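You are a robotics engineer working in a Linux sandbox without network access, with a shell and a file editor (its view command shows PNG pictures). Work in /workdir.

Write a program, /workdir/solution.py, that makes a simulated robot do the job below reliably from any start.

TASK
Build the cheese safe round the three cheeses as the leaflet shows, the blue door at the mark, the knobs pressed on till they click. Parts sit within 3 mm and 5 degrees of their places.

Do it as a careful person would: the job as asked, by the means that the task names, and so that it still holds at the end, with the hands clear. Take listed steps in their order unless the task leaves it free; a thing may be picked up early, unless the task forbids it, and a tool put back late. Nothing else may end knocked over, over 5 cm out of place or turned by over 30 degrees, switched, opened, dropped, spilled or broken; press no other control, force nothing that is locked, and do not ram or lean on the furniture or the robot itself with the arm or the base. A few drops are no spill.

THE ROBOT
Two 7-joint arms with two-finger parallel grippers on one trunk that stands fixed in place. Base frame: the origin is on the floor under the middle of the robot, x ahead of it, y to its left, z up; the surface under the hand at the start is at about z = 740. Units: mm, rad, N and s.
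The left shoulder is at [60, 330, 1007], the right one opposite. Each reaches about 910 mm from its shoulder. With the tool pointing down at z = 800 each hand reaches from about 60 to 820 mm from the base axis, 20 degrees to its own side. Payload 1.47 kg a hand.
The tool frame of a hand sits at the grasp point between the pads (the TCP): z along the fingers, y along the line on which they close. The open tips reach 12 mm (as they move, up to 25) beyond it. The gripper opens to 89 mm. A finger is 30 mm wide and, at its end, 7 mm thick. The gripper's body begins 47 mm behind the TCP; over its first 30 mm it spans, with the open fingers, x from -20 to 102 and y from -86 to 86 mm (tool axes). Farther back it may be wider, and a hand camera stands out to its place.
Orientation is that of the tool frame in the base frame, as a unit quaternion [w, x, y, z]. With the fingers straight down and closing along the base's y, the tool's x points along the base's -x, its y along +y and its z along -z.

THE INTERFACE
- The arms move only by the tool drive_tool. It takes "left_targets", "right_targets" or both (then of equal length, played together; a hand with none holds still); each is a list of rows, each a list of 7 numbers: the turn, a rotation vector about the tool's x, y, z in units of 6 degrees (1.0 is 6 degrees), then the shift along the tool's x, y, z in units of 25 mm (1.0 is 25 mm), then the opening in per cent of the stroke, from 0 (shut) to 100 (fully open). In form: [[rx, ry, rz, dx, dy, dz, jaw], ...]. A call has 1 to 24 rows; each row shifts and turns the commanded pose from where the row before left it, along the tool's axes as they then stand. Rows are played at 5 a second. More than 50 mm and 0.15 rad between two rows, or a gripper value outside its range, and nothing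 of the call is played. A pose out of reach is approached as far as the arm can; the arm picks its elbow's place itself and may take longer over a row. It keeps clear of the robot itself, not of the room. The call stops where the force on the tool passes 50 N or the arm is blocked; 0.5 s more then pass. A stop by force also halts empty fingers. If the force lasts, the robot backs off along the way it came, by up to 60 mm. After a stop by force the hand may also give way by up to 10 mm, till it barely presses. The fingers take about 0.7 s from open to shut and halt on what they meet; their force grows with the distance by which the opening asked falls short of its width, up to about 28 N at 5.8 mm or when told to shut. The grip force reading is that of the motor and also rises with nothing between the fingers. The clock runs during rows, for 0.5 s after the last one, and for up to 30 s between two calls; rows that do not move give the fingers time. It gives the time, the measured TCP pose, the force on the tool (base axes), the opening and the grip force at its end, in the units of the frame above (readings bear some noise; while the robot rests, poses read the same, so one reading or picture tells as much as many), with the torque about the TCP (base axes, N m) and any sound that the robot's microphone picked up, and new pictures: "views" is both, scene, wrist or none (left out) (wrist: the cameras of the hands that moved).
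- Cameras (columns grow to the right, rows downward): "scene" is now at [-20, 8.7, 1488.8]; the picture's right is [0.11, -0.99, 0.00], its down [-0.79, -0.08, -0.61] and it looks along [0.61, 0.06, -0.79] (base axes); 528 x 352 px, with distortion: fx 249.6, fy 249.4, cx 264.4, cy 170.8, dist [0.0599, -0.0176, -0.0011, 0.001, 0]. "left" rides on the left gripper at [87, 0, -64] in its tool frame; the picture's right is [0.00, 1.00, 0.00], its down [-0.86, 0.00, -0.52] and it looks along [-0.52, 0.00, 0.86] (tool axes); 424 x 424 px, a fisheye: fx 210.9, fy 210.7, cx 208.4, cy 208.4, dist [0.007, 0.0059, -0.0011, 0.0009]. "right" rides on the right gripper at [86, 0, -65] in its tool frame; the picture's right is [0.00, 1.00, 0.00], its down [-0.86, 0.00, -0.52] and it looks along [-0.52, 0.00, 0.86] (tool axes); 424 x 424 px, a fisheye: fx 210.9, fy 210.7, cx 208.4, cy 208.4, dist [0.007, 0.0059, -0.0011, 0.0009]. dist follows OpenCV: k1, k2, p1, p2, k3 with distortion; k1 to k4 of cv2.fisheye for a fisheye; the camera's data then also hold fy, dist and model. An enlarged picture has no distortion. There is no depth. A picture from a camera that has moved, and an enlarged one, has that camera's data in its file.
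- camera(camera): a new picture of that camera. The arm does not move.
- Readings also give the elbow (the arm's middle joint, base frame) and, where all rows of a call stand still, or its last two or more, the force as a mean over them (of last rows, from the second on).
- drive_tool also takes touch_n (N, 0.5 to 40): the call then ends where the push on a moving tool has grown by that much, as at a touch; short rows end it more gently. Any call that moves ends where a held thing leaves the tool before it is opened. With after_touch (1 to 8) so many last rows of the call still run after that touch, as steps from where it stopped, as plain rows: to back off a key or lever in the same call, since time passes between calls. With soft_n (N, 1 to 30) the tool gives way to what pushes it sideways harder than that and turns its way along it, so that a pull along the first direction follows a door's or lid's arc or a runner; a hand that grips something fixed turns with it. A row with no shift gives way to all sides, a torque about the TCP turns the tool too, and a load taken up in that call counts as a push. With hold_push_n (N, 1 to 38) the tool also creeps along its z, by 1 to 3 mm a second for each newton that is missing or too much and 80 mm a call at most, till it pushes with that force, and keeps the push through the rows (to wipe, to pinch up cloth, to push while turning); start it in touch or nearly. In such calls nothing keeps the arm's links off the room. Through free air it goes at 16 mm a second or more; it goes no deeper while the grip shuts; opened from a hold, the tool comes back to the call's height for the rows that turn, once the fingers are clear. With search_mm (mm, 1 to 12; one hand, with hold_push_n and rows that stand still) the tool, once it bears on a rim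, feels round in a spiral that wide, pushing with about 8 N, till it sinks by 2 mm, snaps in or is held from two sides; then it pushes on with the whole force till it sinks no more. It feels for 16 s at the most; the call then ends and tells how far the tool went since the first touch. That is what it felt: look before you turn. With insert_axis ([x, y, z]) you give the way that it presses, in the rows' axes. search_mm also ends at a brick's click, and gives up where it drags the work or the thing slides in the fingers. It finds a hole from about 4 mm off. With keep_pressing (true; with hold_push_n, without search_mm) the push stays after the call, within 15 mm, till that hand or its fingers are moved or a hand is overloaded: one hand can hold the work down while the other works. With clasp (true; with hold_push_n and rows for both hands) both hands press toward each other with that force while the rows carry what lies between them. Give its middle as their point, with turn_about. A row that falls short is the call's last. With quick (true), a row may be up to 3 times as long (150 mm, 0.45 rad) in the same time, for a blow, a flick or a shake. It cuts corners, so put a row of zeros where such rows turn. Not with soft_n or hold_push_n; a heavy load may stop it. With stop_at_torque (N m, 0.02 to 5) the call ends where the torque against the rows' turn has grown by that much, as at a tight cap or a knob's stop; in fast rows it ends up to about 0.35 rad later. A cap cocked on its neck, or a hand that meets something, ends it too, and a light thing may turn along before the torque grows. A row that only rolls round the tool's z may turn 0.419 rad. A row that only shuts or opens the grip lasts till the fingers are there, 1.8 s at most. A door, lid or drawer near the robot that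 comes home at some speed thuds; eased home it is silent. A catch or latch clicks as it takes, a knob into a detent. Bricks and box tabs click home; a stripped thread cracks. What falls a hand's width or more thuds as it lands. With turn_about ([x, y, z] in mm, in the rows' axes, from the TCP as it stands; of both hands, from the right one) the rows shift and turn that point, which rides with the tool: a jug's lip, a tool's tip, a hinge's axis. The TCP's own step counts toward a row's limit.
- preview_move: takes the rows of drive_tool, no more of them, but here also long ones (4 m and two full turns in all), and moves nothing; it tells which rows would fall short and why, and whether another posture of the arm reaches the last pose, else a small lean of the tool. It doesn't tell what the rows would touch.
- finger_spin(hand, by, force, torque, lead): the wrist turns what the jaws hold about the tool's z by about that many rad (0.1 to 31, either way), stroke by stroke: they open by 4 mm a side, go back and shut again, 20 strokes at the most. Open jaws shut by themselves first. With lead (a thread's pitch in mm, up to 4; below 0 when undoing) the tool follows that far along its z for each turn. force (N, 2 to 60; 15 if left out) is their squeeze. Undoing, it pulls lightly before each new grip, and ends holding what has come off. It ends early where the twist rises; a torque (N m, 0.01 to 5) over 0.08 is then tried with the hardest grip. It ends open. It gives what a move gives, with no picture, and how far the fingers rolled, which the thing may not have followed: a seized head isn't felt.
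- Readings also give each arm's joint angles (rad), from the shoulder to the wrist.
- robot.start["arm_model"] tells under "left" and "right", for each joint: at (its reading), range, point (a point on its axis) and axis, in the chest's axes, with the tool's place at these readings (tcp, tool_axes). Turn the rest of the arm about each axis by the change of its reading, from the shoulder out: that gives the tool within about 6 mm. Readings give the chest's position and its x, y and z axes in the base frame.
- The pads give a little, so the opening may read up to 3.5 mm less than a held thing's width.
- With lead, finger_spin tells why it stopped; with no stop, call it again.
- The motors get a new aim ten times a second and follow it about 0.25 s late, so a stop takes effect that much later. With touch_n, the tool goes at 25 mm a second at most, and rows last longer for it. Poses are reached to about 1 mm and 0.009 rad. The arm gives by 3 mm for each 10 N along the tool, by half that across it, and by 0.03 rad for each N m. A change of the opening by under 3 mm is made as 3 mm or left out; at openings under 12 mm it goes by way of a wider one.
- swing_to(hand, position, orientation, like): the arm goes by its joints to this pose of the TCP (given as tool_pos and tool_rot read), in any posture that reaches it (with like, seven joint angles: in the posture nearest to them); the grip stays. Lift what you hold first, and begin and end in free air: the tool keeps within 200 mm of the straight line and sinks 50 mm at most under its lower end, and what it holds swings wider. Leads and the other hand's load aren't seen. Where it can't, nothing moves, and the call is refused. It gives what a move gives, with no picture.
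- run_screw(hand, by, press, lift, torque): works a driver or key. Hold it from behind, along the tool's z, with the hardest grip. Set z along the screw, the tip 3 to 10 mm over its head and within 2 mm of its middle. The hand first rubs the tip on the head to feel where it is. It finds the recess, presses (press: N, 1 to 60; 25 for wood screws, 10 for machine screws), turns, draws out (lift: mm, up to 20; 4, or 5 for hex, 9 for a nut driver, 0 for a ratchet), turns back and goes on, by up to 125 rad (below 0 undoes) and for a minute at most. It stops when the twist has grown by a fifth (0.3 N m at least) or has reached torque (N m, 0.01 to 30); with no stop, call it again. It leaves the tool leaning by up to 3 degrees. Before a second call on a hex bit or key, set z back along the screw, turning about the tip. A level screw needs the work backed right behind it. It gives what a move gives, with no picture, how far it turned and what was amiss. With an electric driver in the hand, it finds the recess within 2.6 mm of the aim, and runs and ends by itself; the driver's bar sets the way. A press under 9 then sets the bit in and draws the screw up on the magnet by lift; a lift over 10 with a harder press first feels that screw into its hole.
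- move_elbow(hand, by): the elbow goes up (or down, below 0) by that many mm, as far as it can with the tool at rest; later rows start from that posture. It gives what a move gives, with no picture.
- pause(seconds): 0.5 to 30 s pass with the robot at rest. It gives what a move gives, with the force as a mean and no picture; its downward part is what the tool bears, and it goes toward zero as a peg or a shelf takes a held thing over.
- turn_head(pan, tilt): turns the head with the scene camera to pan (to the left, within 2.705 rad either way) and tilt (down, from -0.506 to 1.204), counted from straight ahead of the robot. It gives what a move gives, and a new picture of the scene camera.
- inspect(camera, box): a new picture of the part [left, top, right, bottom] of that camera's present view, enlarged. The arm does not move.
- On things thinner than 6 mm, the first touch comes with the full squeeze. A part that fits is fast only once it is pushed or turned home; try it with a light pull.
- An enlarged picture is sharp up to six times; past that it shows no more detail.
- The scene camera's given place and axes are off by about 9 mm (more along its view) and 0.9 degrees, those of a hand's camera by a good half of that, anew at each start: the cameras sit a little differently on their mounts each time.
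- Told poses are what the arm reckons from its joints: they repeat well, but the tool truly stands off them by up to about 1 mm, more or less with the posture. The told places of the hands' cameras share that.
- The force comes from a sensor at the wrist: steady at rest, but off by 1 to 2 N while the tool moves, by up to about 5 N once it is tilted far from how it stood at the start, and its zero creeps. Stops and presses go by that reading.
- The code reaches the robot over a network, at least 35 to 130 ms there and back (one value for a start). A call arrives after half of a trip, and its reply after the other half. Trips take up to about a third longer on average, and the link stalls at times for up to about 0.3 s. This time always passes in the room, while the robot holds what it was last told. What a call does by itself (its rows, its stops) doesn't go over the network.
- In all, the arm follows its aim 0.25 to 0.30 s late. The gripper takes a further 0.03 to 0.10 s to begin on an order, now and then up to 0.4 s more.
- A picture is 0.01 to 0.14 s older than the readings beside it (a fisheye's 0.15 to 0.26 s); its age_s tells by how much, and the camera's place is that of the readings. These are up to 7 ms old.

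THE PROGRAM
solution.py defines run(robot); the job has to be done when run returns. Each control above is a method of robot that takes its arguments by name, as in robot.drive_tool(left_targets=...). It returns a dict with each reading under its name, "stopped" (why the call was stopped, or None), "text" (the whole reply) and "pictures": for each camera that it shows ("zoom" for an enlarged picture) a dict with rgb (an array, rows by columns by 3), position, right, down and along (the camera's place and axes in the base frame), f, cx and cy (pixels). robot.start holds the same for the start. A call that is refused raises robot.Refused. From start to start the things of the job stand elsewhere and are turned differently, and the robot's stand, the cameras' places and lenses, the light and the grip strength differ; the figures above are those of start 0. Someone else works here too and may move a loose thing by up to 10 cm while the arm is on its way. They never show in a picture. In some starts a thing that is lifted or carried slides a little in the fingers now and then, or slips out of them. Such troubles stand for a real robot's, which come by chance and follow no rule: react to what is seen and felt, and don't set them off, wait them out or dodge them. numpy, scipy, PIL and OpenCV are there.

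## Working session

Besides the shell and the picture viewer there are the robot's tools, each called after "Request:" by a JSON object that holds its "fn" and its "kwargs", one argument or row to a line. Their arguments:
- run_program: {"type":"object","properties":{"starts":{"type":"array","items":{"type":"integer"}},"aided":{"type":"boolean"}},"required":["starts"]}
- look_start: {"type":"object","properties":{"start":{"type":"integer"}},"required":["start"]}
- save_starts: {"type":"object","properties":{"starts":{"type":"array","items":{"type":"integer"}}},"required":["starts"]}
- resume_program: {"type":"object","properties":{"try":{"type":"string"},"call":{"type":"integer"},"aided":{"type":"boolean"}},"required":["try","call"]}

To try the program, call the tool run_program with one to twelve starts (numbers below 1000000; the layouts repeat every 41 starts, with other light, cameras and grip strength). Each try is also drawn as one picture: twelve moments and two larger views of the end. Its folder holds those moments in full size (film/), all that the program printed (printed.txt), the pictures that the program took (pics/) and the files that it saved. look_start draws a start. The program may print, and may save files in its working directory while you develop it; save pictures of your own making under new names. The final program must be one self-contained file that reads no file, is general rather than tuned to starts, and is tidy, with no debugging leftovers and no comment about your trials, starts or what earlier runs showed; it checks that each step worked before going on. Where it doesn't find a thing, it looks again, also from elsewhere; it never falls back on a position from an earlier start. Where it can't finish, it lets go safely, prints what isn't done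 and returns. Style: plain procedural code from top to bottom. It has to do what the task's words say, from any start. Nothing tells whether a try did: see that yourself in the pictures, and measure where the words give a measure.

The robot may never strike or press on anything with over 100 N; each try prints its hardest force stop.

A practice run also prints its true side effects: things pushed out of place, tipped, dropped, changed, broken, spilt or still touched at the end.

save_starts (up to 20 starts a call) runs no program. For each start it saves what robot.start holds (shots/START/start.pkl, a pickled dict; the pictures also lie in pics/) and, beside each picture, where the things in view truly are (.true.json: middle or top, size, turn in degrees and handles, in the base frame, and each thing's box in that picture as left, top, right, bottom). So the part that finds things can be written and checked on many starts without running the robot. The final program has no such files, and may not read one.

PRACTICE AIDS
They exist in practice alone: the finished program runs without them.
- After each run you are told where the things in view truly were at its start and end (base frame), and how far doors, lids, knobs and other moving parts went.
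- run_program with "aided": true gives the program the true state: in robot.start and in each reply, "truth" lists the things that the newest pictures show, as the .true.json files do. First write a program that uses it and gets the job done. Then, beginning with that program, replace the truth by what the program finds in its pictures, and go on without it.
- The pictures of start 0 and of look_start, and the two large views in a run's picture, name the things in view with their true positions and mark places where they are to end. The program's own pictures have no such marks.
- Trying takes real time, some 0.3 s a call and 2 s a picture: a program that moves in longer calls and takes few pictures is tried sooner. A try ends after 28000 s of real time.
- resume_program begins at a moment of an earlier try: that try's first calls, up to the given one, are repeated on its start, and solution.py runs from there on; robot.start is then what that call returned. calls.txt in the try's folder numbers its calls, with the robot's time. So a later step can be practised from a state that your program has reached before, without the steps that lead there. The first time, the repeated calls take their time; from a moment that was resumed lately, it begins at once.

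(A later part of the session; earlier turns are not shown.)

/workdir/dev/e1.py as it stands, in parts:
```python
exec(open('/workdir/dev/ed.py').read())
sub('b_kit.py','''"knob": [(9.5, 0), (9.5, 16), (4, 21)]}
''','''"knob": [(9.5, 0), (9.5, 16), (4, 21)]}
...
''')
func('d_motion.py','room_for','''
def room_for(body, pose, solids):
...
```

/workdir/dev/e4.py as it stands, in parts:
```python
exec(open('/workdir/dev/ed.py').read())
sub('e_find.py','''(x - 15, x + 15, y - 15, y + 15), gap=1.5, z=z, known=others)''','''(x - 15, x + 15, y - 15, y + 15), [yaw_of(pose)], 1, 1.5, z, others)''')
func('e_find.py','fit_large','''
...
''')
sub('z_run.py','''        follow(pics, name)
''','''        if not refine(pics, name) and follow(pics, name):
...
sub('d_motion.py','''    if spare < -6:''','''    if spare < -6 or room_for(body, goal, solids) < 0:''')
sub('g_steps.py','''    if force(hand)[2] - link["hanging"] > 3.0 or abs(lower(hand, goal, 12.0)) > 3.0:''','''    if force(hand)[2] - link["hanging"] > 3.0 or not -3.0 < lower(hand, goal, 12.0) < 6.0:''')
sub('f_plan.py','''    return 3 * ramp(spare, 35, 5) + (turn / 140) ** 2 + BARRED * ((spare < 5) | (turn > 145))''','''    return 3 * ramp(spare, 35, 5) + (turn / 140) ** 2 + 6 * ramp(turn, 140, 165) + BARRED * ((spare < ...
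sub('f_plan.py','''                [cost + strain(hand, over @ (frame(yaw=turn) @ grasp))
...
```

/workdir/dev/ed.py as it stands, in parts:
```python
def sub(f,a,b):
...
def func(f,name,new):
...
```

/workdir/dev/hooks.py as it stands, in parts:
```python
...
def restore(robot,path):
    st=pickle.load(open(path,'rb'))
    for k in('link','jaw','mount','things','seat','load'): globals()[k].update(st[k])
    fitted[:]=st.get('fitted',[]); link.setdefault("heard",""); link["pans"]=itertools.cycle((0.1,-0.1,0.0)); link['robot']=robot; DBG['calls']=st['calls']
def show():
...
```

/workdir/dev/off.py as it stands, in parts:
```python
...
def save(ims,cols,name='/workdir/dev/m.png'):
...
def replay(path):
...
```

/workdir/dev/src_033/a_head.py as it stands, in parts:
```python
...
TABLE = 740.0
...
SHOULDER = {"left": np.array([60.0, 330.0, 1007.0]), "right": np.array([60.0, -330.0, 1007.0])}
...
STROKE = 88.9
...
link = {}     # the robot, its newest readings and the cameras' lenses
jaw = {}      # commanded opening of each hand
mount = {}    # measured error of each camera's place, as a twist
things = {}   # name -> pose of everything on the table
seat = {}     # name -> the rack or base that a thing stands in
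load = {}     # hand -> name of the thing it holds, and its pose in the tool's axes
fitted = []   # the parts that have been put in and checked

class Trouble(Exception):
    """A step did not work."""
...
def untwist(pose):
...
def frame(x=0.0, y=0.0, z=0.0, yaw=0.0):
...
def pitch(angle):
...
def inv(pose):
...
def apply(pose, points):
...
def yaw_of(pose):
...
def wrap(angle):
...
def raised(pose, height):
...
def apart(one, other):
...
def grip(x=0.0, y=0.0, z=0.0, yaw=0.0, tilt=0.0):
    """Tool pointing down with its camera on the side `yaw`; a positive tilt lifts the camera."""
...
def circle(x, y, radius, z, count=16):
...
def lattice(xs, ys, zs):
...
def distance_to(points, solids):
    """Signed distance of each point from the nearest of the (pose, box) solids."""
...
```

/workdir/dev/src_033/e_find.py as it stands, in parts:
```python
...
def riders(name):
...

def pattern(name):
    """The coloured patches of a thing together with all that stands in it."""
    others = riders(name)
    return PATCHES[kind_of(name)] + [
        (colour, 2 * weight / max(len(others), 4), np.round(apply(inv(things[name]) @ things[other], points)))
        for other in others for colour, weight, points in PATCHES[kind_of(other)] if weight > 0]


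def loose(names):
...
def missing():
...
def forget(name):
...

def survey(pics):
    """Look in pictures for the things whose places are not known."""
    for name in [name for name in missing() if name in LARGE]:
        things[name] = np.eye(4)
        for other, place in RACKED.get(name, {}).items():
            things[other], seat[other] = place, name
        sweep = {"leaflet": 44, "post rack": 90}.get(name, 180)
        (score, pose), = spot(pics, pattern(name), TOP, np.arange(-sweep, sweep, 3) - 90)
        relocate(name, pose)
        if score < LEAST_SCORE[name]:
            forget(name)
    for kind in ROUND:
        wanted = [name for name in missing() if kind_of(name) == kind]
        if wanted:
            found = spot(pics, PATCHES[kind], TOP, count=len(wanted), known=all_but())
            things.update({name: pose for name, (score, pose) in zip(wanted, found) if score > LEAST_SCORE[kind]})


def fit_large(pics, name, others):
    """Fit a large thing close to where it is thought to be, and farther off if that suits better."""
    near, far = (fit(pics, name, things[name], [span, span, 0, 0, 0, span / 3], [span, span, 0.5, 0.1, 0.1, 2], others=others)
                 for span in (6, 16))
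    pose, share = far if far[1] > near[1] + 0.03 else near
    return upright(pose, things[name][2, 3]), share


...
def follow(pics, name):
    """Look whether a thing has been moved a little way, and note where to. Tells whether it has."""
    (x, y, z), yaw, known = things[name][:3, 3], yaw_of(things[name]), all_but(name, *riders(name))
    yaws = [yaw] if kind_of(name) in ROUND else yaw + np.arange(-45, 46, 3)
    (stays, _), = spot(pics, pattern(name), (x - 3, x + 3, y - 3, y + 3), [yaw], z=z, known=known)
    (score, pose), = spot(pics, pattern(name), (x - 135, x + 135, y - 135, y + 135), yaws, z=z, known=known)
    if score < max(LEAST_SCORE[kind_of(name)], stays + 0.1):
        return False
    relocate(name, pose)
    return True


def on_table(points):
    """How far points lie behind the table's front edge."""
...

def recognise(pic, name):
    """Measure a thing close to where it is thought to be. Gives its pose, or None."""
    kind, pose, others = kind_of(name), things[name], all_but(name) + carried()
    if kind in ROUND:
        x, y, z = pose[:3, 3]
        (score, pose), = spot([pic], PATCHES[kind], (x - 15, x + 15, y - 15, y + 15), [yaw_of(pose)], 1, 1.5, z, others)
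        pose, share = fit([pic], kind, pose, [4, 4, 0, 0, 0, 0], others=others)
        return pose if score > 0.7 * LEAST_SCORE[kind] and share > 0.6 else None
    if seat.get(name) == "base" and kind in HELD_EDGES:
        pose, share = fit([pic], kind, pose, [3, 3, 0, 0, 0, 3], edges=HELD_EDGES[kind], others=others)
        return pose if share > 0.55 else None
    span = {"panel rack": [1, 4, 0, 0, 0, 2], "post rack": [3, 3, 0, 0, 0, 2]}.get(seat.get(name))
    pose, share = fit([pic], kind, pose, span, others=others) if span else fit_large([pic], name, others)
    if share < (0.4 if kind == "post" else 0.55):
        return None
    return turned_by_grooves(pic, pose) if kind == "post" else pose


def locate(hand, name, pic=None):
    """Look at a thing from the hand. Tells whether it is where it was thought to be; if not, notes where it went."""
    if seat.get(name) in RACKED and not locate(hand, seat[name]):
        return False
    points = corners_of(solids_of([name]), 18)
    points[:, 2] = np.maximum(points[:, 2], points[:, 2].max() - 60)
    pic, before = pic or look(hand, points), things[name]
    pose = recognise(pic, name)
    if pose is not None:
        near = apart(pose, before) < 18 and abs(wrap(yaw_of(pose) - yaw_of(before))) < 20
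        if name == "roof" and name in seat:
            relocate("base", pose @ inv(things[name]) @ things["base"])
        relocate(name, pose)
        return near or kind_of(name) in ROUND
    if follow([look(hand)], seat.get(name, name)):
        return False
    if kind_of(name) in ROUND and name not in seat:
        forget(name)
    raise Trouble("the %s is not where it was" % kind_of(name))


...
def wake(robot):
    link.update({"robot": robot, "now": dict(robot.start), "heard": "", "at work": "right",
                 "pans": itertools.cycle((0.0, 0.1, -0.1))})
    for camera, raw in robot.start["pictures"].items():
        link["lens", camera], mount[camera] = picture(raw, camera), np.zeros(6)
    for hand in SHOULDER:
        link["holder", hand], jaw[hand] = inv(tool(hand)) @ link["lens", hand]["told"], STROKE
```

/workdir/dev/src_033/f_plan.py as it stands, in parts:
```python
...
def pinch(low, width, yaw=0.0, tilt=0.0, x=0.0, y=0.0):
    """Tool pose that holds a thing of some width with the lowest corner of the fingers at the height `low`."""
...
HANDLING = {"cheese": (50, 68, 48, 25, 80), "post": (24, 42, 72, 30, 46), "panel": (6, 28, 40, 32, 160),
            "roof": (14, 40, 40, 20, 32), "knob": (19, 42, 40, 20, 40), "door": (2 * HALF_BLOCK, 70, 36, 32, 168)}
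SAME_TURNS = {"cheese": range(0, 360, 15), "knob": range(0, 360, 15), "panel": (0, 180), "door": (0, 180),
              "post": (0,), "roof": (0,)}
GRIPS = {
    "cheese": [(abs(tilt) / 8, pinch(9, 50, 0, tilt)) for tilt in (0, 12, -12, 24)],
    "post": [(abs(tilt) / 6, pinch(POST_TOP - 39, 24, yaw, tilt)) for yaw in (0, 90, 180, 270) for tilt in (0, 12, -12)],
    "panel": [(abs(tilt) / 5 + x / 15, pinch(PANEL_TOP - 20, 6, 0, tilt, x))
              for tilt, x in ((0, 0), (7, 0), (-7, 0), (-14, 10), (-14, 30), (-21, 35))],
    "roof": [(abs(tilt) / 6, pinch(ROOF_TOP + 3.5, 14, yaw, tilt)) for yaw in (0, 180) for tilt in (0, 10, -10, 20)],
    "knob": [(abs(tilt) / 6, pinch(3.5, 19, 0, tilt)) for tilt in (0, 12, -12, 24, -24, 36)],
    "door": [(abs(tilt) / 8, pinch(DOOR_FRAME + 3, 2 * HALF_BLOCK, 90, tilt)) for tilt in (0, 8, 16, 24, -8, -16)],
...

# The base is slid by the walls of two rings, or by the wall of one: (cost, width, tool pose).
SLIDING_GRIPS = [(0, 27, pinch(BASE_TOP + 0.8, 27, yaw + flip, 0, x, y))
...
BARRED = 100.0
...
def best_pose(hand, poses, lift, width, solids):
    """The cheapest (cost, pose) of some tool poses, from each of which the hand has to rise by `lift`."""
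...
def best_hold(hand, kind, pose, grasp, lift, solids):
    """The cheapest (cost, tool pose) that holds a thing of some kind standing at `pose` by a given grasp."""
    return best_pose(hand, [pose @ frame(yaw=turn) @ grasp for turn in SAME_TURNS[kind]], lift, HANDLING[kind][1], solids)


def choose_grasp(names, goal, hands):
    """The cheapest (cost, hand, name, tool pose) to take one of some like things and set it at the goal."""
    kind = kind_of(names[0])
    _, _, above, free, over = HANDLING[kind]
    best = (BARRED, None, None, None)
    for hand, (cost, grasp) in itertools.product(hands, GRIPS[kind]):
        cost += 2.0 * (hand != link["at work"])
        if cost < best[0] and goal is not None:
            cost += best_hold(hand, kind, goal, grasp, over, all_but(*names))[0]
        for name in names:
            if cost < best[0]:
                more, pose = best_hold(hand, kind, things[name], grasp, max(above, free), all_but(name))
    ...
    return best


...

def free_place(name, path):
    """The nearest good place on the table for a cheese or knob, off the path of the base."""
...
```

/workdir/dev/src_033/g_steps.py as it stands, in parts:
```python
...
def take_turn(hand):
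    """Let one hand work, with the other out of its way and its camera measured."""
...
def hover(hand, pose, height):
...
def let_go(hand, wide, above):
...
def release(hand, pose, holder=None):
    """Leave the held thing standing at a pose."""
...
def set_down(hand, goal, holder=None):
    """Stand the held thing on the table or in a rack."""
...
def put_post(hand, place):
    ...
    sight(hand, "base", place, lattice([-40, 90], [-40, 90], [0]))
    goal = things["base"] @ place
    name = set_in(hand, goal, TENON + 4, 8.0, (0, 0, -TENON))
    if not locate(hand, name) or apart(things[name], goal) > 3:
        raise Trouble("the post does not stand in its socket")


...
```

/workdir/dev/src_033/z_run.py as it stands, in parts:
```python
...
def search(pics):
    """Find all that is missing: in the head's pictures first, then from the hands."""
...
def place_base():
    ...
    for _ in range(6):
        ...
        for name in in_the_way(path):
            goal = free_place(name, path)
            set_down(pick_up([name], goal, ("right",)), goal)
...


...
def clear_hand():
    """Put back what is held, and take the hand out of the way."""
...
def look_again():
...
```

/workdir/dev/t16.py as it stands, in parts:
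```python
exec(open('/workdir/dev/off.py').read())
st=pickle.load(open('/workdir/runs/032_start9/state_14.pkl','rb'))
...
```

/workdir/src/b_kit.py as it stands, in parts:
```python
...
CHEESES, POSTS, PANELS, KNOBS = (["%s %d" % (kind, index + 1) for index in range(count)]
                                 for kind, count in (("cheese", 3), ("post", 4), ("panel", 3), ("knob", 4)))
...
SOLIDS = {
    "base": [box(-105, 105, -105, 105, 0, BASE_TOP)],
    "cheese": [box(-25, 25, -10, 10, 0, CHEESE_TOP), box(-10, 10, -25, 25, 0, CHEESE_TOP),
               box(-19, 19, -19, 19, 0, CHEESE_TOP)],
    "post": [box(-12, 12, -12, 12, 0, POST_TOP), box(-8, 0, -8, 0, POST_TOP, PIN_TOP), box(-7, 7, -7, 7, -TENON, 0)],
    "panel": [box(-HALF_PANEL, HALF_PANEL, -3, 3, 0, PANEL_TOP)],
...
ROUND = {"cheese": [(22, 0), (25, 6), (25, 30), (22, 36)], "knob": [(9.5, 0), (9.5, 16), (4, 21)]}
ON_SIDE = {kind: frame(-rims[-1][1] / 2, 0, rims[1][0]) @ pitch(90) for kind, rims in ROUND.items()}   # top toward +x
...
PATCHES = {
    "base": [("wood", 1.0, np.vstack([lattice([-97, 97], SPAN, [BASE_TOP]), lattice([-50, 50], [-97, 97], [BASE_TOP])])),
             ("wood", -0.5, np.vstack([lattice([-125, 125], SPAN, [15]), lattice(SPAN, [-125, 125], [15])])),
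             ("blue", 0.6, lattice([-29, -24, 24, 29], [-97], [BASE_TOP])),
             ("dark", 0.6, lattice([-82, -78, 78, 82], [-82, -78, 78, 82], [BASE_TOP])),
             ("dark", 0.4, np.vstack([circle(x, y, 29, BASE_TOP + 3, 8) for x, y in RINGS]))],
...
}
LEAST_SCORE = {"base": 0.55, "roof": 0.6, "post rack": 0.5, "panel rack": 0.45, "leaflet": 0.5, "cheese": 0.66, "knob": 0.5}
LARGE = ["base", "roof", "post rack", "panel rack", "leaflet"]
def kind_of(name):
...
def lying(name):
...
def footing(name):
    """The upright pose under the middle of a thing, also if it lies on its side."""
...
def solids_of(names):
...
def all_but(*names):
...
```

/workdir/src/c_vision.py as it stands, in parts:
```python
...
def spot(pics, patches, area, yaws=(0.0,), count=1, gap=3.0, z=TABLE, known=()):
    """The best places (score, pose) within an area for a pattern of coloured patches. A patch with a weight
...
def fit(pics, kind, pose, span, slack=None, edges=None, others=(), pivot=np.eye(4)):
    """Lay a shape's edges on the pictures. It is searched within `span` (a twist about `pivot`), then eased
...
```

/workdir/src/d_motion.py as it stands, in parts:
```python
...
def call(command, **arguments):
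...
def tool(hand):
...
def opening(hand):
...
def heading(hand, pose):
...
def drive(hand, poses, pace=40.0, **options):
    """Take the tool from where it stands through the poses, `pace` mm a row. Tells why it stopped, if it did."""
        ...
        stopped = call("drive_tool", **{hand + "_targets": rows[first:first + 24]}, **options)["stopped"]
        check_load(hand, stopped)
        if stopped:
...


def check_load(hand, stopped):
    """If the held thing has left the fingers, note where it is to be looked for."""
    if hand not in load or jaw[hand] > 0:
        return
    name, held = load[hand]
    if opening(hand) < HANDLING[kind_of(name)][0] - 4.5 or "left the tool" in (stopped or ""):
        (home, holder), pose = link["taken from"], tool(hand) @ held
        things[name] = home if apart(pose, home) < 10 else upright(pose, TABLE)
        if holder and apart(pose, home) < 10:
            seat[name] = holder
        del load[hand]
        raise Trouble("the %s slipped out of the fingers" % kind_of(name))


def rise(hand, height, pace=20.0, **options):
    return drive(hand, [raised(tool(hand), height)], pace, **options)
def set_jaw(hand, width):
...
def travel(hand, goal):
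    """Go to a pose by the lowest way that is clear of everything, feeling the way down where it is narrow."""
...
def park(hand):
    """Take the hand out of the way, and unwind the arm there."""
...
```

```bash
cd /workdir; cat > dev/e2.py <<'E'
exec(open('/workdir/dev/ed.py').read())
sub('b_kit.py','''LEAST_SCORE = {''','''ON_WOOD = {"cheese": [("yellow", 1.0, np.vstack([circle(0, 0, 18, 6, 8), circle(0, 0, 18, 18, 8)])),
                      ("yellow", -1.0, circle(0, 0, 46, 18))],
           "knob": PATCHES["knob"][:2]}
LEAST_SCORE = {''')
func('e_find.py','pattern','''
def pattern(name):
    """The coloured patches of a thing together with all that stands in it."""
    others, kind = riders(name), kind_of(name)
    return (ON_WOOD if kind in ROUND and footing(name)[2, 3] > TABLE + 5 else PATCHES)[kind] + [
        (colour, 2 * weight / max(len(others), 4), np.round(apply(inv(things[name]) @ things[other], points)))
        for other in others for colour, weight, points in PATCHES[kind_of(other)] if weight > 0]
''')
sub('e_find.py','''def fit_large(''','''def survey_tops(pics):
    """Look for missing cheeses and knobs on the roof and on the base."""
    for holder, name in itertools.product(("roof", "base"), missing()):
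        if holder in things and kind_of(name) in ROUND and name not in things:
            (x, y, z), solid = things[holder][:3, 3], SOLIDS[holder][0]
            found = spot(pics, ON_WOOD[kind_of(name)], (x - 145, x + 145, y - 145, y + 145), count=5,
                         z=z + solid[1, 2], known=all_but())
            found = [pose for score, pose in found if score > 0.5 and distance_to(pose[:3, 3], [(things[holder], solid)]) < 1]
            if found:
                things[name] = found[0]


def fit_large(''')
sub('e_find.py','''    (x, y, z), yaw, known = things[name][:3, 3], yaw_of(things[name]), all_but(name, *riders(name))''',
'''    (x, y, z), yaw, known = footing(name)[:3, 3], yaw_of(footing(name)), all_but(name, *riders(name))''')
sub('e_find.py','''def recognise(pic, name):''','''def recognise_round(pic, name, others):
    """Measure a cheese or knob, whether it stands or lies on its side."""
    kind, (x, y, z) = kind_of(name), footing(name)[:3, 3]
    (score, foot), = spot([pic], pattern(name), (x - 15, x + 15, y - 15, y + 15), [yaw_of(footing(name))], 1, 1.5, z, others)
    pose, share = fit([pic], kind, foot, [4, 4, 0, 0, 0, 0], others=others)
    if share < 0.8 or lying(name):
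        side, merit = max((fit([pic], kind, foot @ frame(yaw=turn) @ ON_SIDE[kind], [6, 6, 0, 0, 0, 18], others=others,
                               pivot=inv(ON_SIDE[kind])) for turn in range(0, 360, 30)), key=lambda found: found[1])
        if merit > share + 0.05:
            pose, share = side, merit
    return pose if score > 0.6 * LEAST_SCORE[kind] and share > 0.6 else None


def recognise(pic, name):''')
sub('e_find.py','''        x, y, z = pose[:3, 3]
        (score, pose), = spot([pic], PATCHES[kind], (x - 15, x + 15, y - 15, y + 15), [yaw_of(pose)], 1, 1.5, z, others)
        pose, share = fit([pic], kind, pose, [4, 4, 0, 0, 0, 0], others=others)
        return pose if score > 0.7 * LEAST_SCORE[kind] and share > 0.6 else None
''','''        return recognise_round(pic, name, others)
''')
sub('e_find.py','''        near = apart(pose, before) < 18 and abs(wrap(yaw_of(pose) - yaw_of(before))) < 20
''','''        near = apart(pose, before) < 18 + 12 * (kind_of(name) in ROUND) and np.linalg.norm(untwist(inv(before) @ pose)[3:]) < 20
''')
sub('e_find.py','return near or kind_of(name) in ROUND','return near')
sub('f_plan.py','''# The base is slid by''','''# A cheese or knob that lies on its side can be turned upright by the first grasp; the others only move it.
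LYING_GRIPS = {
    "cheese": [(0, pinch(17.5, 50, 0, -15, -1))]
    + [(6 + abs(tilt) / 6, pinch(15, 50, yaw, tilt)) for yaw in (0, 180) for tilt in (0, 15, -15, 30)],
    "knob": [(0, pinch(2, 19, 0, -15, 6))]
    + [(6 + abs(tilt) / 6 + abs(x) / 6, frame(yaw=yaw) @ pinch(2, 19, 0, tilt, x)) for yaw in (0, 90, 180, 270)
       for tilt, x in ((0, 0), (15, 0), (-15, 0), (30, 0), (0, 9), (0, -9), (-12, 9))],
}

# The base is slid by''')
sub('f_plan.py','''    "knob": [(abs(tilt) / 6, pinch(3.5, 19, 0, tilt)) for tilt in (0, 12, -12, 24, -24, 36)],''',
'''    "knob": [(abs(tilt) / 6 + x / 2, pinch(2.5, 19, 0, tilt, x))
             for tilt, x in ((0, 0), (12, 0), (-12, 0), (24, 0), (-24, 0), (36, 0), (-12, 9))],''')
sub('f_plan.py','''    return best_pose(hand, [pose @ frame(yaw=turn) @ grasp for turn in SAME_TURNS[kind]], lift, HANDLING[kind][1], solids)''',
'''    turns = SAME_TURNS[kind] if pose[2, 2] > 0.5 else (0,)
    return best_pose(hand, [pose @ frame(yaw=turn) @ grasp for turn in turns], lift, HANDLING[kind][1], solids)''')
sub('f_plan.py','''    for hand, (cost, grasp) in itertools.product(hands, GRIPS[kind]):''','''    grips = [(cost, inv(ON_SIDE[kind]) @ grasp) for cost, grasp in LYING_GRIPS[kind]] if lying(names[0]) else GRIPS[kind]
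    for hand, (cost, grasp) in itertools.product(hands, grips):''')
func('f_plan.py','free_place','''
def free_place(hand, name, near, path):
    """A good place on the table for a cheese or knob: close to a pose, and off the path of the base."""
    points = lattice(np.arange(300, 720, 12), np.arange(-120, 560, 12) * np.sign(SHOULDER[hand][1]), [TABLE + 5])
    room = np.min([distance_to(points, all_but(name, *CHEESES, *KNOBS)) - 20, on_table(points) - 40,
                   distance_to(points, solids_of([other for other in loose(CHEESES + KNOBS) if other != name])),
                   distance_to(points, [(pose, SOLIDS["base"][0]) for pose in path]) - 30], axis=0)
    far = np.linalg.norm(points[:, :2] - SHOULDER[hand][:2], axis=1)
    cost = np.linalg.norm(points[:, :2] - near[:2, 3], axis=1) + 20 * np.maximum(60 - room, 0) + 5 * np.maximum(far - 620, 0)
    return frame(*points[cost.argmin(), :2], TABLE)
''')
sub('z_run.py','goal = free_place(name, path)','goal = free_place("right", name, things[name], path)')
func('g_steps.py','pick_up','''
def take(hand, name, grasp):
    """Grip a thing whose place is known, and lift it free."""
    width, wide, above, free, _ = HANDLING[kind_of(name)]
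    pose = things[name] @ grasp
    travel(hand, raised(pose, above))
    if drive(hand, [pose], 5.0, touch_n=6.0):
        rise(hand, pose[2, 3] + above - tool(hand)[2, 3])
        raise Trouble("the fingers met something on their way to the %s" % kind_of(name))
    set_jaw(hand, 0.0)
    if not -4.5 < opening(hand) - width < 3.0:
        let_go(hand, wide, above)
        raise Trouble("the fingers missed the %s" % kind_of(name))
    held = inv(tool(hand)) @ things[name]
    held[1, 3] = inv(grasp)[1, 3]
    load[hand], link["taken from"] = (name, held), (things.pop(name), seat.pop(name, None))
    if rise(hand, free, 10.0):
        raise Trouble("the %s does not come free" % kind_of(name))


def pick_up(names, goal, hands):
    """Take one of some like things, by a grasp that suits its goal. One that has toppled is first stood up."""
    if not names:
        raise Trouble("a part is not to be found")
    _, wide, above, _, _ = HANDLING[kind_of(names[0])]
    for _ in range(9):
        toppled = [name for name in names if lying(name)][:1]
        _, hand, name, pose = choose_grasp(toppled, None, SHOULDER) if toppled else choose_grasp(names, goal, hands)
        if hand is None:
            raise Trouble("no hand can take a %s to its place" % kind_of(names[0]))
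        grasp, jaw[hand] = inv(things[name]) @ pose, wide
        take_turn(hand)
        hover(hand, things[name] @ grasp, max(above, 170) if name == "roof" else above)
        if locate(hand, name):
            take(hand, name, grasp)
            if not toppled:
                return hand
            stand_up(hand, grasp)
    raise Trouble("the %s does not stay in place" % kind_of(name))


def stand_up(hand, grasp):
    """Take the held cheese or knob, which lay on its side, to a free place and turn it upright there.
    If the grasp does not allow that, lay it down so that it can be taken better."""
    name, held = load[hand]
    kind = kind_of(name)
    righting = np.allclose(ON_SIDE[kind] @ grasp, LYING_GRIPS[kind][0][1], atol=0.01)
    place = free_place(hand, name, tool(hand), [things["base"]])
    facing = place @ frame(yaw=heading(hand, grip(*place[:3, 3])))
    posture, turns = (pitch(12), (60, -60, 90, -90, 120, -120)) if righting else (ON_SIDE[kind], (0, 40, -40, 80, -80))
    cost, pose = best_pose(hand, [facing @ frame(yaw=turn) @ posture @ inv(held) for turn in turns], 30, HANDLING[kind][1], all_but())
    if cost >= BARRED:
        raise Trouble("there is no room to stand the %s up" % kind)
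    hover(hand, pose, 25)
    rise(hand, -32, 3.0, touch_n=3.0)
    release(hand, place if righting else pose @ held)
''')
sub('z_run.py','''    survey(pics)
    for hand, (x, y) in''','''    survey(pics)
    if "slipped" in link:
        survey_tops(pics)
    for hand, (x, y) in''')
func('d_motion.py','check_load','''
def check_load(hand, stopped):
    """Notice if the held thing has left the fingers. Right over a seat, it is likely to have fallen into that;
    anywhere else it has to be searched for."""
    if hand not in load or jaw[hand] > 0:
        return
    name, held = load[hand]
    if opening(hand) < HANDLING[kind_of(name)][0] - 4.5 or "left the tool" in (stopped or ""):
        pose = tool(hand) @ held
        for place, holder in (link["taken from"], link["bound for"]):
            if holder and apart(pose, place) < 8:
                things[name], seat[name] = place, holder
        link["slipped"] = load.pop(hand)
        raise Trouble("the %s slipped out of the fingers" % kind_of(name))
''')
sub('e_find.py','''"at work": "right",''','''"at work": "right", "bound for": (None, None),''')
sub('z_run.py','''    goal = things["base"] @ place
    waiting''','''    goal = things["base"] @ place
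    link["bound for"] = goal, "base"
    waiting''')
sub('e_find.py','''    if kind_of(name) in ROUND and name not in seat:
        forget(name)''','''    if name not in fitted and (kind_of(name) in ROUND or seat.get(name) == "base"):
        forget(name)''')
E
python dev/e2.py
cat > dev/x_drop.py <<'E'

# ---- drop test
def knobs_true():
    call("turn_head",pan=0.0,tilt=0.85)
    return [(t['name'],np.round(t['centre']).tolist()) for t in link['now'].get('truth',[]) if 'knob' in t['name']]
def drop(hand,name,at,height,speed):
    start=frame(at[0],at[1]-(120 if speed else 0),TABLE)
    pose=best_hold(hand,'knob',start,inv(load[hand][1]),height,all_but())[1]
    hover(hand,pose,height)
    del load[hand]
    way=tool(hand)[:3,:3].T@np.array([0,speed/5,0])/25
    rows=[[0,0,0,*way,0]]*2+[[0,0,0,*way,30]]*2
    call('drive_tool',**{hand+'_targets':[list(map(float,r)) for r in rows]}); jaw[hand]=STROKE*.3
    call('pause',seconds=3); link['slipped']=True
def run(robot):
    restore(robot,'/workdir/runs/033_start15/state_14.pkl'); link['bound for']=(None,None)
    for i,(h,v) in enumerate([(200,0),(200,0),(200,200),(25,200),(55,200),(100,0),(200,0),(200,200),(150,0),(55,200)]):
        try:
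            name=[n for n in KNOBS if n in things][i%len([n for n in KNOBS if n in things])]
            hand=pick_up([name],None,('right',))
            at=free_place('right',name,frame(600,-280),[things['base']])[:2,3]
            drop(hand,name,at,h,v); park(hand)
            print('@@ drop',name,h,v,'at',at,knobs_true())
            look_again()
            print('@@ found',things[name][:3,3],'off',things[name][:2,3]-at)
            hand=pick_up([name],None,('right','left'))
            goal=free_place(hand,name,frame(500,-450),[things['base']]); set_down(hand,goal)
            print('@@ recovered',link['now']['time_s'])
        except Trouble as t:
            print('@@ failed',t)
            try: clear_hand()
            except Trouble: pass
        except Exception: traceback.print_exc(file=__import__('sys').stdout); break
    print(('.'*999+'\n')*3)
E
dev/build.sh dev/x_drop.py; grep "== 14" runs/033_start15/printed.txt
```

```text
1819 solution.py
== 14: call 429 t=685.2 real 995 q [0.46 0.57 0.41]
```

```bash
cd /workdir; cat > dev/e3.py <<'E'
exec(open('/workdir/dev/ed.py').read())
sub('d_motion.py','''        link["slipped"] = load.pop(hand)
''','''        del load[hand]
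        fallen.add(name)
''')
sub('a_head.py','''fitted = []   #''','''fallen = set()   # what has slipped out of the fingers and has not been taken up again
fitted = []   #''')
sub('e_find.py','''    if name not in fitted and (kind_of(name) in ROUND or seat.get(name) == "base"):''','''    if name in fallen or (kind_of(name) in ROUND and name not in seat):''')
sub('z_run.py','''    if "slipped" in link:
        survey_tops(pics)
''','''    survey_tops(pics)
''')
sub('e_find.py','''    """Look for missing cheeses and knobs on the roof and on the base."""
    for holder, name in itertools.product(("roof", "base"), missing()):''','''    """Look for fallen cheeses and knobs on the roof and on the base."""
    for holder, name in itertools.product(("roof", "base"), sorted(fallen)):''')
sub('g_steps.py','''    if rise(hand, free, 10.0):''','''    fallen.discard(name)
    if rise(hand, free, 10.0):''')
E
python dev/e3.py; sed -i "s/link\['slipped'\]=True/fallen.add(name)/" dev/x_drop.py; sed -i "s/fitted\[:\]=st.get('fitted',\[\]);/fitted[:]=st.get('fitted',[]); link.setdefault('bound for',(None,None));/" dev/hooks.py; dev/build.sh dev/x_drop.py
```

```text
1821 solution.py
```

Request:
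{"fn": "resume_program", "kwargs": {
  "try": "033_start15",
  "call": 429,
  "aided": true
}}

```text
start 15: the program ran to its end; ended at 1020 s after 212 calls; force stops 0; side effects: cs knob on the floor; picture: runs/034_start15/film.png
truly, at the start (base frame, mm): cheese safe base middle [636.0, 17.0, 757.0], turned -78.0 degrees; small round cheese middle [406.0, -188.0, 758.0], turned 128.0 degrees; small round cheese middle [413.0, -325.0, 758.0], turned 91.0 degrees; small round cheese middle [366.0, -429.0, 758.0], turned -128.0 degrees; grooved post middle [467.0, 396.0, 831.0], turned -97.0 degrees; grooved post middle [460.0, 337.0, 831.0], turned -97.0 degrees; grooved post middle [453.0, 277.0, 831.0], turned 83.0 degrees; grooved post middle [446.0, 217.0, 831.0], turned -7.0 degrees; gauze panel middle [558.0, 303.0, 810.0], turned -97.0 degrees; gauze panel middle [600.0, 298.0, 810.0], turned -97.0 degrees; gauze panel middle [641.0, 292.0, 810.0], turned -97.0 degrees; sliding door panel middle [685.0, 287.0, 829.0], turned -97.0 degrees; cheese safe roof middle [590.0, -313.0, 757.0], turned 4.0 degrees; post knob middle [450.0, 15.0, 750.0], turned 146.0 degrees; post knob middle [477.0, 125.0, 750.0], turned -62.0 degrees; post knob middle [408.0, 98.0, 750.0], turned 148.0 degrees
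truly, at the end (base frame, mm): cheese safe base middle [531.0, 49.0, 757.0], turned -78.0 degrees; small round cheese middle [562.0, 55.0, 788.0], turned 125.0 degrees; small round cheese middle [508.0, 8.0, 788.0], turned 88.0 degrees; small round cheese middle [493.0, 78.0, 788.0], turned 169.0 degrees; grooved post middle [625.0, -13.0, 837.0], turned 103.0 degrees; grooved post middle [592.0, 144.0, 837.0], turned -169.0 degrees; grooved post middle [436.0, 111.0, 837.0], turned -78.0 degrees; grooved post middle [468.0, -46.0, 837.0], turned 12.0 degrees; gauze panel middle [608.0, 65.0, 834.0], turned -78.0 degrees; gauze panel middle [546.0, -30.0, 834.0], turned 12.0 degrees; gauze panel middle [513.0, 127.0, 834.0], turned -168.0 degrees; sliding door panel middle [685.0, 287.0, 829.0], turned -97.0 degrees; cheese safe roof middle [530.0, 49.0, 917.0], turned -78.0 degrees; post knob middle [566.0, -263.0, 750.0], turned 159.0 degrees; post knob middle [-26.0, -356.0, 9.0], turned -124.0 degrees; post knob middle [669.0, -180.0, 749.0], turned -141.0 degrees
..................................................................................................................................................................................................................................................................................................................................................................................................................................................................................................................
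.......................................................................................................................................................................................................................................................................................................................................................................................................................................................................................................................................................................................................................................................................................................................................................................................................................................................................................................................................................................................................................................
.......................................................................................................................................................................................................................................................................................................................................................................................................................................................................................................................................................................................................................................................................................................................................................................................................................................................................................................................................................................................................................................
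```

```bash
cd /workdir; grep "@@\|TROUBLE\|heard\|Error" runs/034_start15/printed.txt | sed -E "s/\('post knob', //g; s/\.0//g" | cut -c1-200
```

```text
  [438] drive_tool t=705.4 stopped=None ['heard: thud']
@@ drop knob 1 200 0 at [ 600. -276.] [[507, -514, 750]), [579, -501, 750]), [600, -277, 750])]
@@ found [ 600. -276.  740.] off [0. 0.]
@@ recovered 746.7
!! [476] t=759.2 TROUBLE ('the knob slipped out of the fingers',) in check_load < drive < travel < hover < drop < run
@@ failed the knob slipped out of the fingers
  [479] drive_tool t=768.4 stopped=None ['heard: thud, thud, thud, thud']
  [487] drive_tool t=780.7 stopped=None ['heard: thud']
@@ drop knob 4 200 200 at [ 600. -276.] [[507, -514, 750]), [-26, -356, 9]), [505, -435, 750])]
@@ found [496.5  -32.57 770.  ] off [-103.5   243.43]
!! [500] t=793.8 TROUBLE ('no hand can take a knob to its place',) in pick_up < run < <module> < _run_code < _run_module_as_main
@@ failed no hand can take a knob to its place
!! [502] t=800.5 TROUBLE ('no hand can take a knob to its place',) in pick_up < run < <module> < _run_code < _run_module_as_main
@@ failed no hand can take a knob to its place
@@ drop knob 1 55 200 at [ 564. -240.] [[507, -514, 750]), [-26, -356, 9]), [565, -271, 750])]
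@@ found [ 564. -270.  740.] off [  0. -30.]
@@ recovered 856.5
!! [545] t=861.3 TROUBLE ('the knob is not where it was',) in locate < pick_up < run < <module> < _run_code < _run_module_as_main
@@ failed the knob is not where it was
  [561] drive_tool t=888.5 stopped=None ['heard: thud']
@@ drop knob 1 200 0 at [ 600. -276.] [[507, -514, 750]), [-26, -356, 9]), [669, -180, 749])]
@@ found [ 669. -180.  740.] off [69. 96.]
!! [579] t=912.7 TROUBLE ('the knob is not where it was',) in locate < pick_up < run < <module> < _run_code < _run_module_as_main
@@ failed the knob is not where it was
  [590] drive_tool t=936.7 stopped=None ['heard: thud']
@@ drop knob 3 200 200 at [ 564. -240.] [[568, -264, 750]), [-26, -356, 9]), [669, -180, 749])]
@@ found [ 669. -180.  740.] off [105.  60.]
!! [608] t=962.6 TROUBLE ('the knob is not where it was',) in locate < pick_up < run < <module> < _run_code < _run_module_as_main
@@ failed the knob is not where it was
!! [610] t=968.9 TROUBLE ('no hand can take a knob to its place',) in pick_up < run < <module> < _run_code < _run_module_as_main
@@ failed no hand can take a knob to its place
@@ drop knob 1 55 200 at [ 564. -240.] [[566, -263, 750]), [-26, -356, 9]), [669, -180, 749])]
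@@ found [ 669. -180.  740.] off [105.  60.]
!! [639] t=1013.3 TROUBLE ('the knob is not where it was',) in locate < pick_up < run < <module> < _run_code < _run_module_as_main
@@ failed the knob is not where it was
```

```bash
cd /workdir; grep -n -B5 -A3 "TROUBLE.*slipped" runs/034_start15/printed.txt | cut -c1-210; sed -n '471,480p' runs/034_start15/calls.txt | tr '\n' ';'; echo; grep -n -B16 "\[579\] t=912" runs/034_start15/printed.txt | cut -c1-150; ls runs/034_start15/film runs/034_start15/pics | head -30 | tr '\n' ' '
```

```text
52-  [471] fit#43 knob d[ -0.29   3.14   0.     0.     0.   -10.63] share 0.48 at [ 588.7  -493.35  749.5 ] -130.6
53-  [471] fit#44 knob d[ 0.75  2.04  0.    0.   -0.    2.83] share 0.43 at [ 580.52 -490.27  749.5 ] -87.2
54-  [471] fit#45 knob d[ 3.46 -0.22  0.   -0.   -0.    8.92] share 0.38 at [ 573.94 -494.94  749.5 ] -51.1
55-  [471] fit#46 knob d[  3.51  -0.91   0.    -0.    -0.   -12.1 ] share 0.37 at [ 573.79 -495.5   749.5 ] -42.1
56-  [474] set_jaw t=755.0 ['right', 0.0] ->  pos [ 578.1 -499.7  767.6] F [-0.7 -0.4  0.6] w 18.9 g 26.4 
57:!! [476] t=759.2 TROUBLE ('the knob slipped out of the fingers',) in check_load < drive < travel < hover < drop < run
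58-@@ failed the knob slipped out of the fingers
59-  [479] drive_tool t=768.4 stopped=None ['heard: thud, thud, thud, thud']
60-  [481] fit#47 knob d[-1.76  1.68  0.    0.    0.    0.  ] share 0.62 at [ 650.74 -499.82  740.  ] 0.0
471 749.5 s inspect;472 751.2 s drive_tool;473 753.7 s drive_tool;474 755.0 s drive_tool;475 756.3 s drive_tool;476 759.2 s drive_tool;477 763.0 s drive_tool;478 763.9 s swing_to;479 768.4 s drive_tool;480 769.5 s pause;
179-  [574] fit#143 panel rack d[ 0.1   0.15  0.01  0.04 -0.01  0.  ] share 0.97 at [619.21 294.8  740.01] -97.3
180-@@ found [ 669. -180.  740.] off [69. 96.]
181-  [577] fit#144 knob d[-0.07  0.76  0.    0.    0.    0.  ] share 0.34 at [ 668.93 -179.24  740.  ] 0.0
182-  [577] fit#145 knob d[ 4.63  1.29  0.   -0.   -0.   -2.83] share 0.23 at [ 663.15 -178.2   749.5 ] -2.8
183-  [577] fit#146 knob d[ 3.09 -2.53  0.   -0.    0.    2.75] share 0.29 at [ 664.11 -186.32  749.5 ] 32.7
184-  [577] fit#147 knob d[-0.78  2.63  0.    0.   -0.   -1.54] share 0.29 at [ 660.84 -188.31  749.5 ] 58.5
185-  [577] fit#148 knob d[ 0.06  1.09  0.   -0.   -0.    7.57] share 0.26 at [ 669.3  -190.35  749.5 ] 97.6
186-  [577] fit#149 knob d[ 1.42  0.47  0.   -0.    0.    2.43] share 0.60 at [ 673.51 -187.87  749.5 ] 122.4
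187-  [577] fit#150 knob d[1.47 0.03 0.   0.   0.   4.29] share 0.44 at [ 677.18 -183.85  749.5 ] 154.3
188-  [577] fit#151 knob d[  0.91  -1.76   0.     0.     0.   -10.3 ] share 0.38 at [ 678.42 -180.11  749.5 ] 169.7
189-  [577] fit#152 knob d[-1.55  2.63  0.   -0.    0.    0.79] share 0.30 at [ 680.68 -176.12  749.5 ] -149.2
190-  [577] fit#153 knob d[  1.42   2.48   0.    -0.     0.   -15.44] share 0.36 at [ 677.92 -175.1   749.5 ] -135.4
191-  [577] fit#154 knob d[ 2.3   1.03  0.    0.    0.   -6.12] share 0.43 at [ 671.15 -171.86  749.5 ] -96.1
192-  [577] fit#155 knob d[ 3.03 -0.27  0.    0.   -0.    2.33] share 0.47 at [ 664.66 -173.89  749.5 ] -57.7
193-  [577] fit#156 knob d[ 4.1   3.15  0.   -0.    0.   19.8 ] share 0.42 at [ 663.8  -177.46  749.5 ] -10.2
194-  [579] follow knob 1 False [ 669. -180.] -> [ 669. -180.]
195:!! [579] t=912.7 TROUBLE ('the knob is not where it was',) in locate < pick_up < run < <module> < _run_code < _run_module_as_main
runs/034_start15/film: 00_0s.png 01_62s.png 02_118s.png 03_173s.png 04_243s.png 05_342s.png 06_529s.png 07_715s.png 08_829s.png 09_898s.png 10_950s.png 11_1020s.png  runs/034_start15/pics: 472_zoom.json 472_zoom.png 476_zoom.json 476_zoom.png 486_scene.json 486_scene.png 489_scene.json 489_scene.png 490_zoom.json 490_zoom.png 491_zoom.json 491_zoom.png 492_zoom.json 492_zoom.png 493_zoom.json 
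```

```bash
cd /workdir; cat > solution.py <<'E'
import numpy as np
def run(robot):
    def note(r):
        print(r['time_s'], r.get('right_gripper_width'), r.get('right_tool_pos'), [np.round(t['centre'],1).tolist() for t in r.get('truth',[]) if 'knob' in t['name']], [l for l in r['text'].splitlines() if 'heard' in l], r.get('stopped'))
    note(robot.start)
    for i in range(30):
        note(robot.camera(camera='scene'))
        if i>10: robot.pause(seconds=0.5)
E
```

```text
(no output)
```

Request:
{"fn": "resume_program", "kwargs": {
  "try": "034_start15",
  "call": 476,
  "aided": true
}}

```text
start 15: the program crashed; ended at 759 s after 1 calls; force stops 0; side effects: cs knob is still touched; picture: runs/035_start15/film.png
truly, at the start (base frame, mm): cheese safe base middle [636.0, 17.0, 757.0], turned -78.0 degrees; small round cheese middle [406.0, -188.0, 758.0], turned 128.0 degrees; small round cheese middle [413.0, -325.0, 758.0], turned 91.0 degrees; small round cheese middle [366.0, -429.0, 758.0], turned -128.0 degrees; grooved post middle [467.0, 396.0, 831.0], turned -97.0 degrees; grooved post middle [460.0, 337.0, 831.0], turned -97.0 degrees; grooved post middle [453.0, 277.0, 831.0], turned 83.0 degrees; grooved post middle [446.0, 217.0, 831.0], turned -7.0 degrees; gauze panel middle [558.0, 303.0, 810.0], turned -97.0 degrees; gauze panel middle [600.0, 298.0, 810.0], turned -97.0 degrees; gauze panel middle [641.0, 292.0, 810.0], turned -97.0 degrees; sliding door panel middle [685.0, 287.0, 829.0], turned -97.0 degrees; cheese safe roof middle [590.0, -313.0, 757.0], turned 4.0 degrees; post knob middle [450.0, 15.0, 750.0], turned 146.0 degrees; post knob middle [477.0, 125.0, 750.0], turned -62.0 degrees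; post knob middle [408.0, 98.0, 750.0], turned 148.0 degrees
truly, at the end (base frame, mm): cheese safe base middle [531.0, 49.0, 757.0], turned -78.0 degrees; small round cheese middle [562.0, 55.0, 788.0], turned 125.0 degrees; small round cheese middle [508.0, 8.0, 788.0], turned 88.0 degrees; small round cheese middle [493.0, 78.0, 788.0], turned 169.0 degrees; grooved post middle [625.0, -13.0, 837.0], turned 103.0 degrees; grooved post middle [592.0, 144.0, 837.0], turned -169.0 degrees; grooved post middle [436.0, 111.0, 837.0], turned -78.0 degrees; grooved post middle [468.0, -46.0, 837.0], turned 12.0 degrees; gauze panel middle [608.0, 65.0, 834.0], turned -78.0 degrees; gauze panel middle [546.0, -30.0, 834.0], turned 12.0 degrees; gauze panel middle [513.0, 127.0, 834.0], turned -168.0 degrees; sliding door panel middle [685.0, 287.0, 829.0], turned -97.0 degrees; cheese safe roof middle [530.0, 49.0, 917.0], turned -78.0 degrees; post knob middle [507.0, -514.0, 750.0], turned 148.0 degrees; post knob middle [601.0, -276.0, 952.0], turned -61.0 degrees; post knob middle [505.0, -435.0, 750.0], turned -168.0 degrees
759.2 18.9 [600.1, -276.5, 968.1] [[505.0, -435.0, 750.0]] [] None
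Traceback (most recent call last):
  File "solution.py", line 7, in run
    note(robot.camera(camera='scene'))
    ~~~~^^^^^^^^^^^^^^^^^^^^^^^^^^^^^^
  File "solution.py", line 4, in note
    print(r['time_s'], r.get('right_gripper_width'), r.get('right_tool_pos'), [np.round(t['centre'],1).tolist() for t in r.get('truth',[]) if 'knob' in t['name']], [l for l in r['text'].splitlines() if 'heard' in l], r.get('stopped'))
          ~^^^^^^^^^^
KeyError: 'time_s'
```

```bash
cd /workdir; grep -n "fit#.*knob.* 749.5\| 740. *\]" runs/034_start15/printed.txt | grep knob | awk '{print $2,$3,$(NF-6),$(NF-5),$(NF-4),$(NF-3),$(NF-2),$(NF-1),$NF}' | grep -v "share 0.[0-4]" | head -30; python - <<'E'
from PIL import Image
import glob
a=[Image.open(f'runs/034_start15/fit{n:03d}.jpg') for n in (144,149,155)]
m=Image.new('RGB',(3*520,520))
for i,x in enumerate(a): m.paste(x.resize((520,520)),((i%3)*520,(i//3)*520))
m.save('dev/m.png')
E
```

```text
[432] fit#1 at [ 418.57 -494.25 740. ] 0.1
[432] fit#2 at [ 408.46 -501.09 749.5 ] 16.5
[432] fit#3 at [ 407.46 -498.25 749.5 ] 30.6
[432] fit#4 at [ 412.09 -502.77 749.5 ] 60.9
[432] fit#5 at [ 421.21 -503.43 749.5 ] 106.8
[432] fit#6 at [ 423.41 -502.45 749.5 ] 120.4
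[432] fit#7 at [ 429.12 -495.25 749.5 ] 166.7
[432] fit#8 at [ 429.18 -490.41 749.5 ] -172.5
[432] fit#9 0.38 at [ 428.1 -487.3 749.5] -154.6
[432] fit#10 at [ 430.14 -490.96 749.5 ] -146.9
[432] fit#11 at [ 422.62 -485.66 749.5 ] -102.1
[432] fit#12 at [ 415.16 -486.35 749.5 ] -66.7
[432] fit#13 at [ 408.93 -492.31 749.5 ] -26.9
[454] fit#20 at [ 599.68 -276.62 740. ] 0.0
[454] fit#21 at [ 589.99 -278.34 749.5 ] -5.9
[454] fit#22 at [ 592.56 -286.57 749.5 ] 37.0
[454] fit#23 at [ 593.34 -285.81 749.5 ] 66.9
[454] fit#24 at [ 596.41 -286.75 749.5 ] 81.0
[454] fit#25 at [ 605.29 -284.24 749.5 ] 127.5
[454] fit#26 at [ 606.93 -282.64 749.5 ] 140.1
[454] fit#27 at [ 609.71 -273.71 749.5 ] -173.4
[454] fit#28 at [ 606.95 -267.43 749.5 ] -142.9
[454] fit#29 at [ 609.92 -270.11 749.5 ] -129.6
[454] fit#30 at [ 601.94 -267.08 749.5 ] -87.8
[454] fit#31 at [ 595.32 -271.9 749.5 ] -46.8
[454] fit#32 at [ 595.09 -271.72 749.5 ] -45.4
[471] fit#34 at [ 578.44 -499.76 740. ] 0.0
[471] fit#35 at [ 568.66 -501.33 749.5 ] -7.2
[471] fit#36 at [ 570.99 -509.47 749.5 ] 35.3
[471] fit#37 at [ 570.12 -507.68 749.5 ] 54.1
```

View /workdir/dev/m.png

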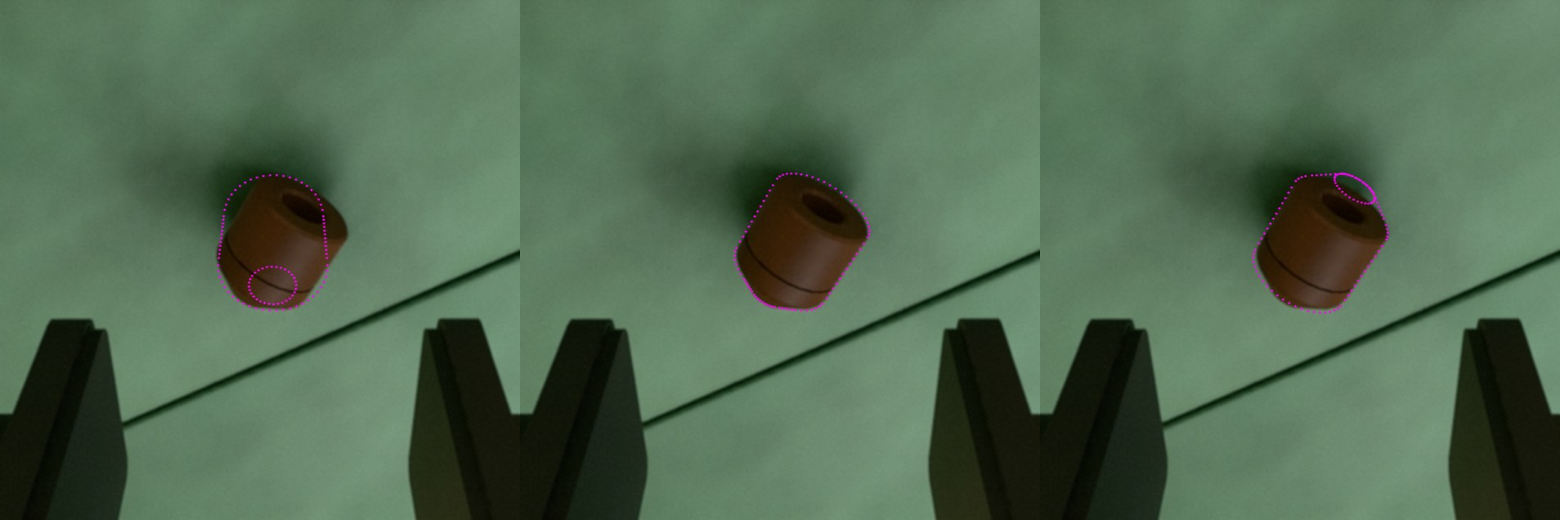

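```bash
cd /workdir; cat > dev/t13.py <<'E'
exec(open('/workdir/dev/off.py').read())
import re
from multiprocessing import Pool
cases=[]
for r in sorted(glob.glob('/workdir/runs/033_start*')):
    for l in open(r+'/printed.txt'):
        m=re.search(r'fit#(\d+) knob .* share ([\d.]+)',l)
        if m and float(m.group(2))>0.55: cases.append(f'{r}/fit{int(m.group(1)):03d}.pkl')
cases=cases[::3]+[f'/workdir/runs/034_start15/fit{n}.pkl' for n in(149,)]
print(len(cases))
data=[]
for c in cases:
    pics,kind,pose,span,slack,edges,others,pivot=replay(c); pose,sh=fit(pics,kind,pose,span,slack,edges,others,pivot); data.append((pics,pose,others,pivot,dict(mount),span))
def ev(prof):
    ROUND['knob']=prof; out=[]
    for pics,pose,others,pivot,m,span in data:
        mount.update(m); out.append(fit(pics,'knob',pose,[0]*6,[2,2,0.5,0,0,span[5]/4],None,others,pivot)[1])
    return np.mean(out[:-1]),out[-1]
def mk(v): return [(v[0]-v[1],0),(v[0],v[1]),(v[0],v[2]),(v[3],v[4]),(v[5],v[6])]
v=np.array([9.5,.5,15,7.5,18.3,4,21]); best=ev(mk(v)); print(ev([(9.5,0),(9.5,16),(4,21)]),best)
sc=lambda b:b[0]+0.3*b[1]
with Pool(8) as p:
  for step in(0.6,0.6,0.3,0.3,0.3,0.15,0.15,.15):
    T=[v+s*step*np.eye(7)[i]*(0.3 if i==0 else 1) for i in range(7) for s in(-1,1)]; T=[t for t in T if t[1]>=0]
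    R=p.map(ev,[mk(t) for t in T]); 
    good=[t-v for t,r in zip(T,R) if sc(r)>sc(best)+0.002]
    C=T+([v+sum(good)] if good else []); R=R+([ev(mk(C[-1]))] if good else [])
    k=int(np.argmax([sc(r) for r in R]))
    if sc(R[k])>sc(best): v,best=C[k],R[k]
    print(v,np.round(best,3))
E
nproc; timeout 550 python dev/t13.py
```

```text
2
21
(np.float64(0.9004807692307691), np.float64(0.6190476190476191)) (np.float64(0.9171296296296297), np.float64(0.8571428571428571))
[ 9.5  0.5 15.6  7.5 18.3  4.  21. ] [0.98 0.85]
[ 9.5  0.5 15.6  6.9 18.3  4.  21. ] [0.98 0.98]
[ 9.41  0.5  15.6   6.9  18.3   4.   21.  ] [0.98 0.99]
[ 9.41  0.5  15.6   6.9  18.3   4.   21.  ] [0.98 0.99]
[ 9.41  0.5  15.6   6.9  18.3   4.   21.  ] [0.98 0.99]
[ 9.41  0.5  15.75  6.9  18.3   4.   21.  ] [0.98 0.99]
[ 9.41  0.5  15.75  6.75 18.3   4.   21.  ] [0.98 0.99]
[ 9.41  0.5  15.75  6.75 18.3   4.   21.  ] [0.98 0.99]
```

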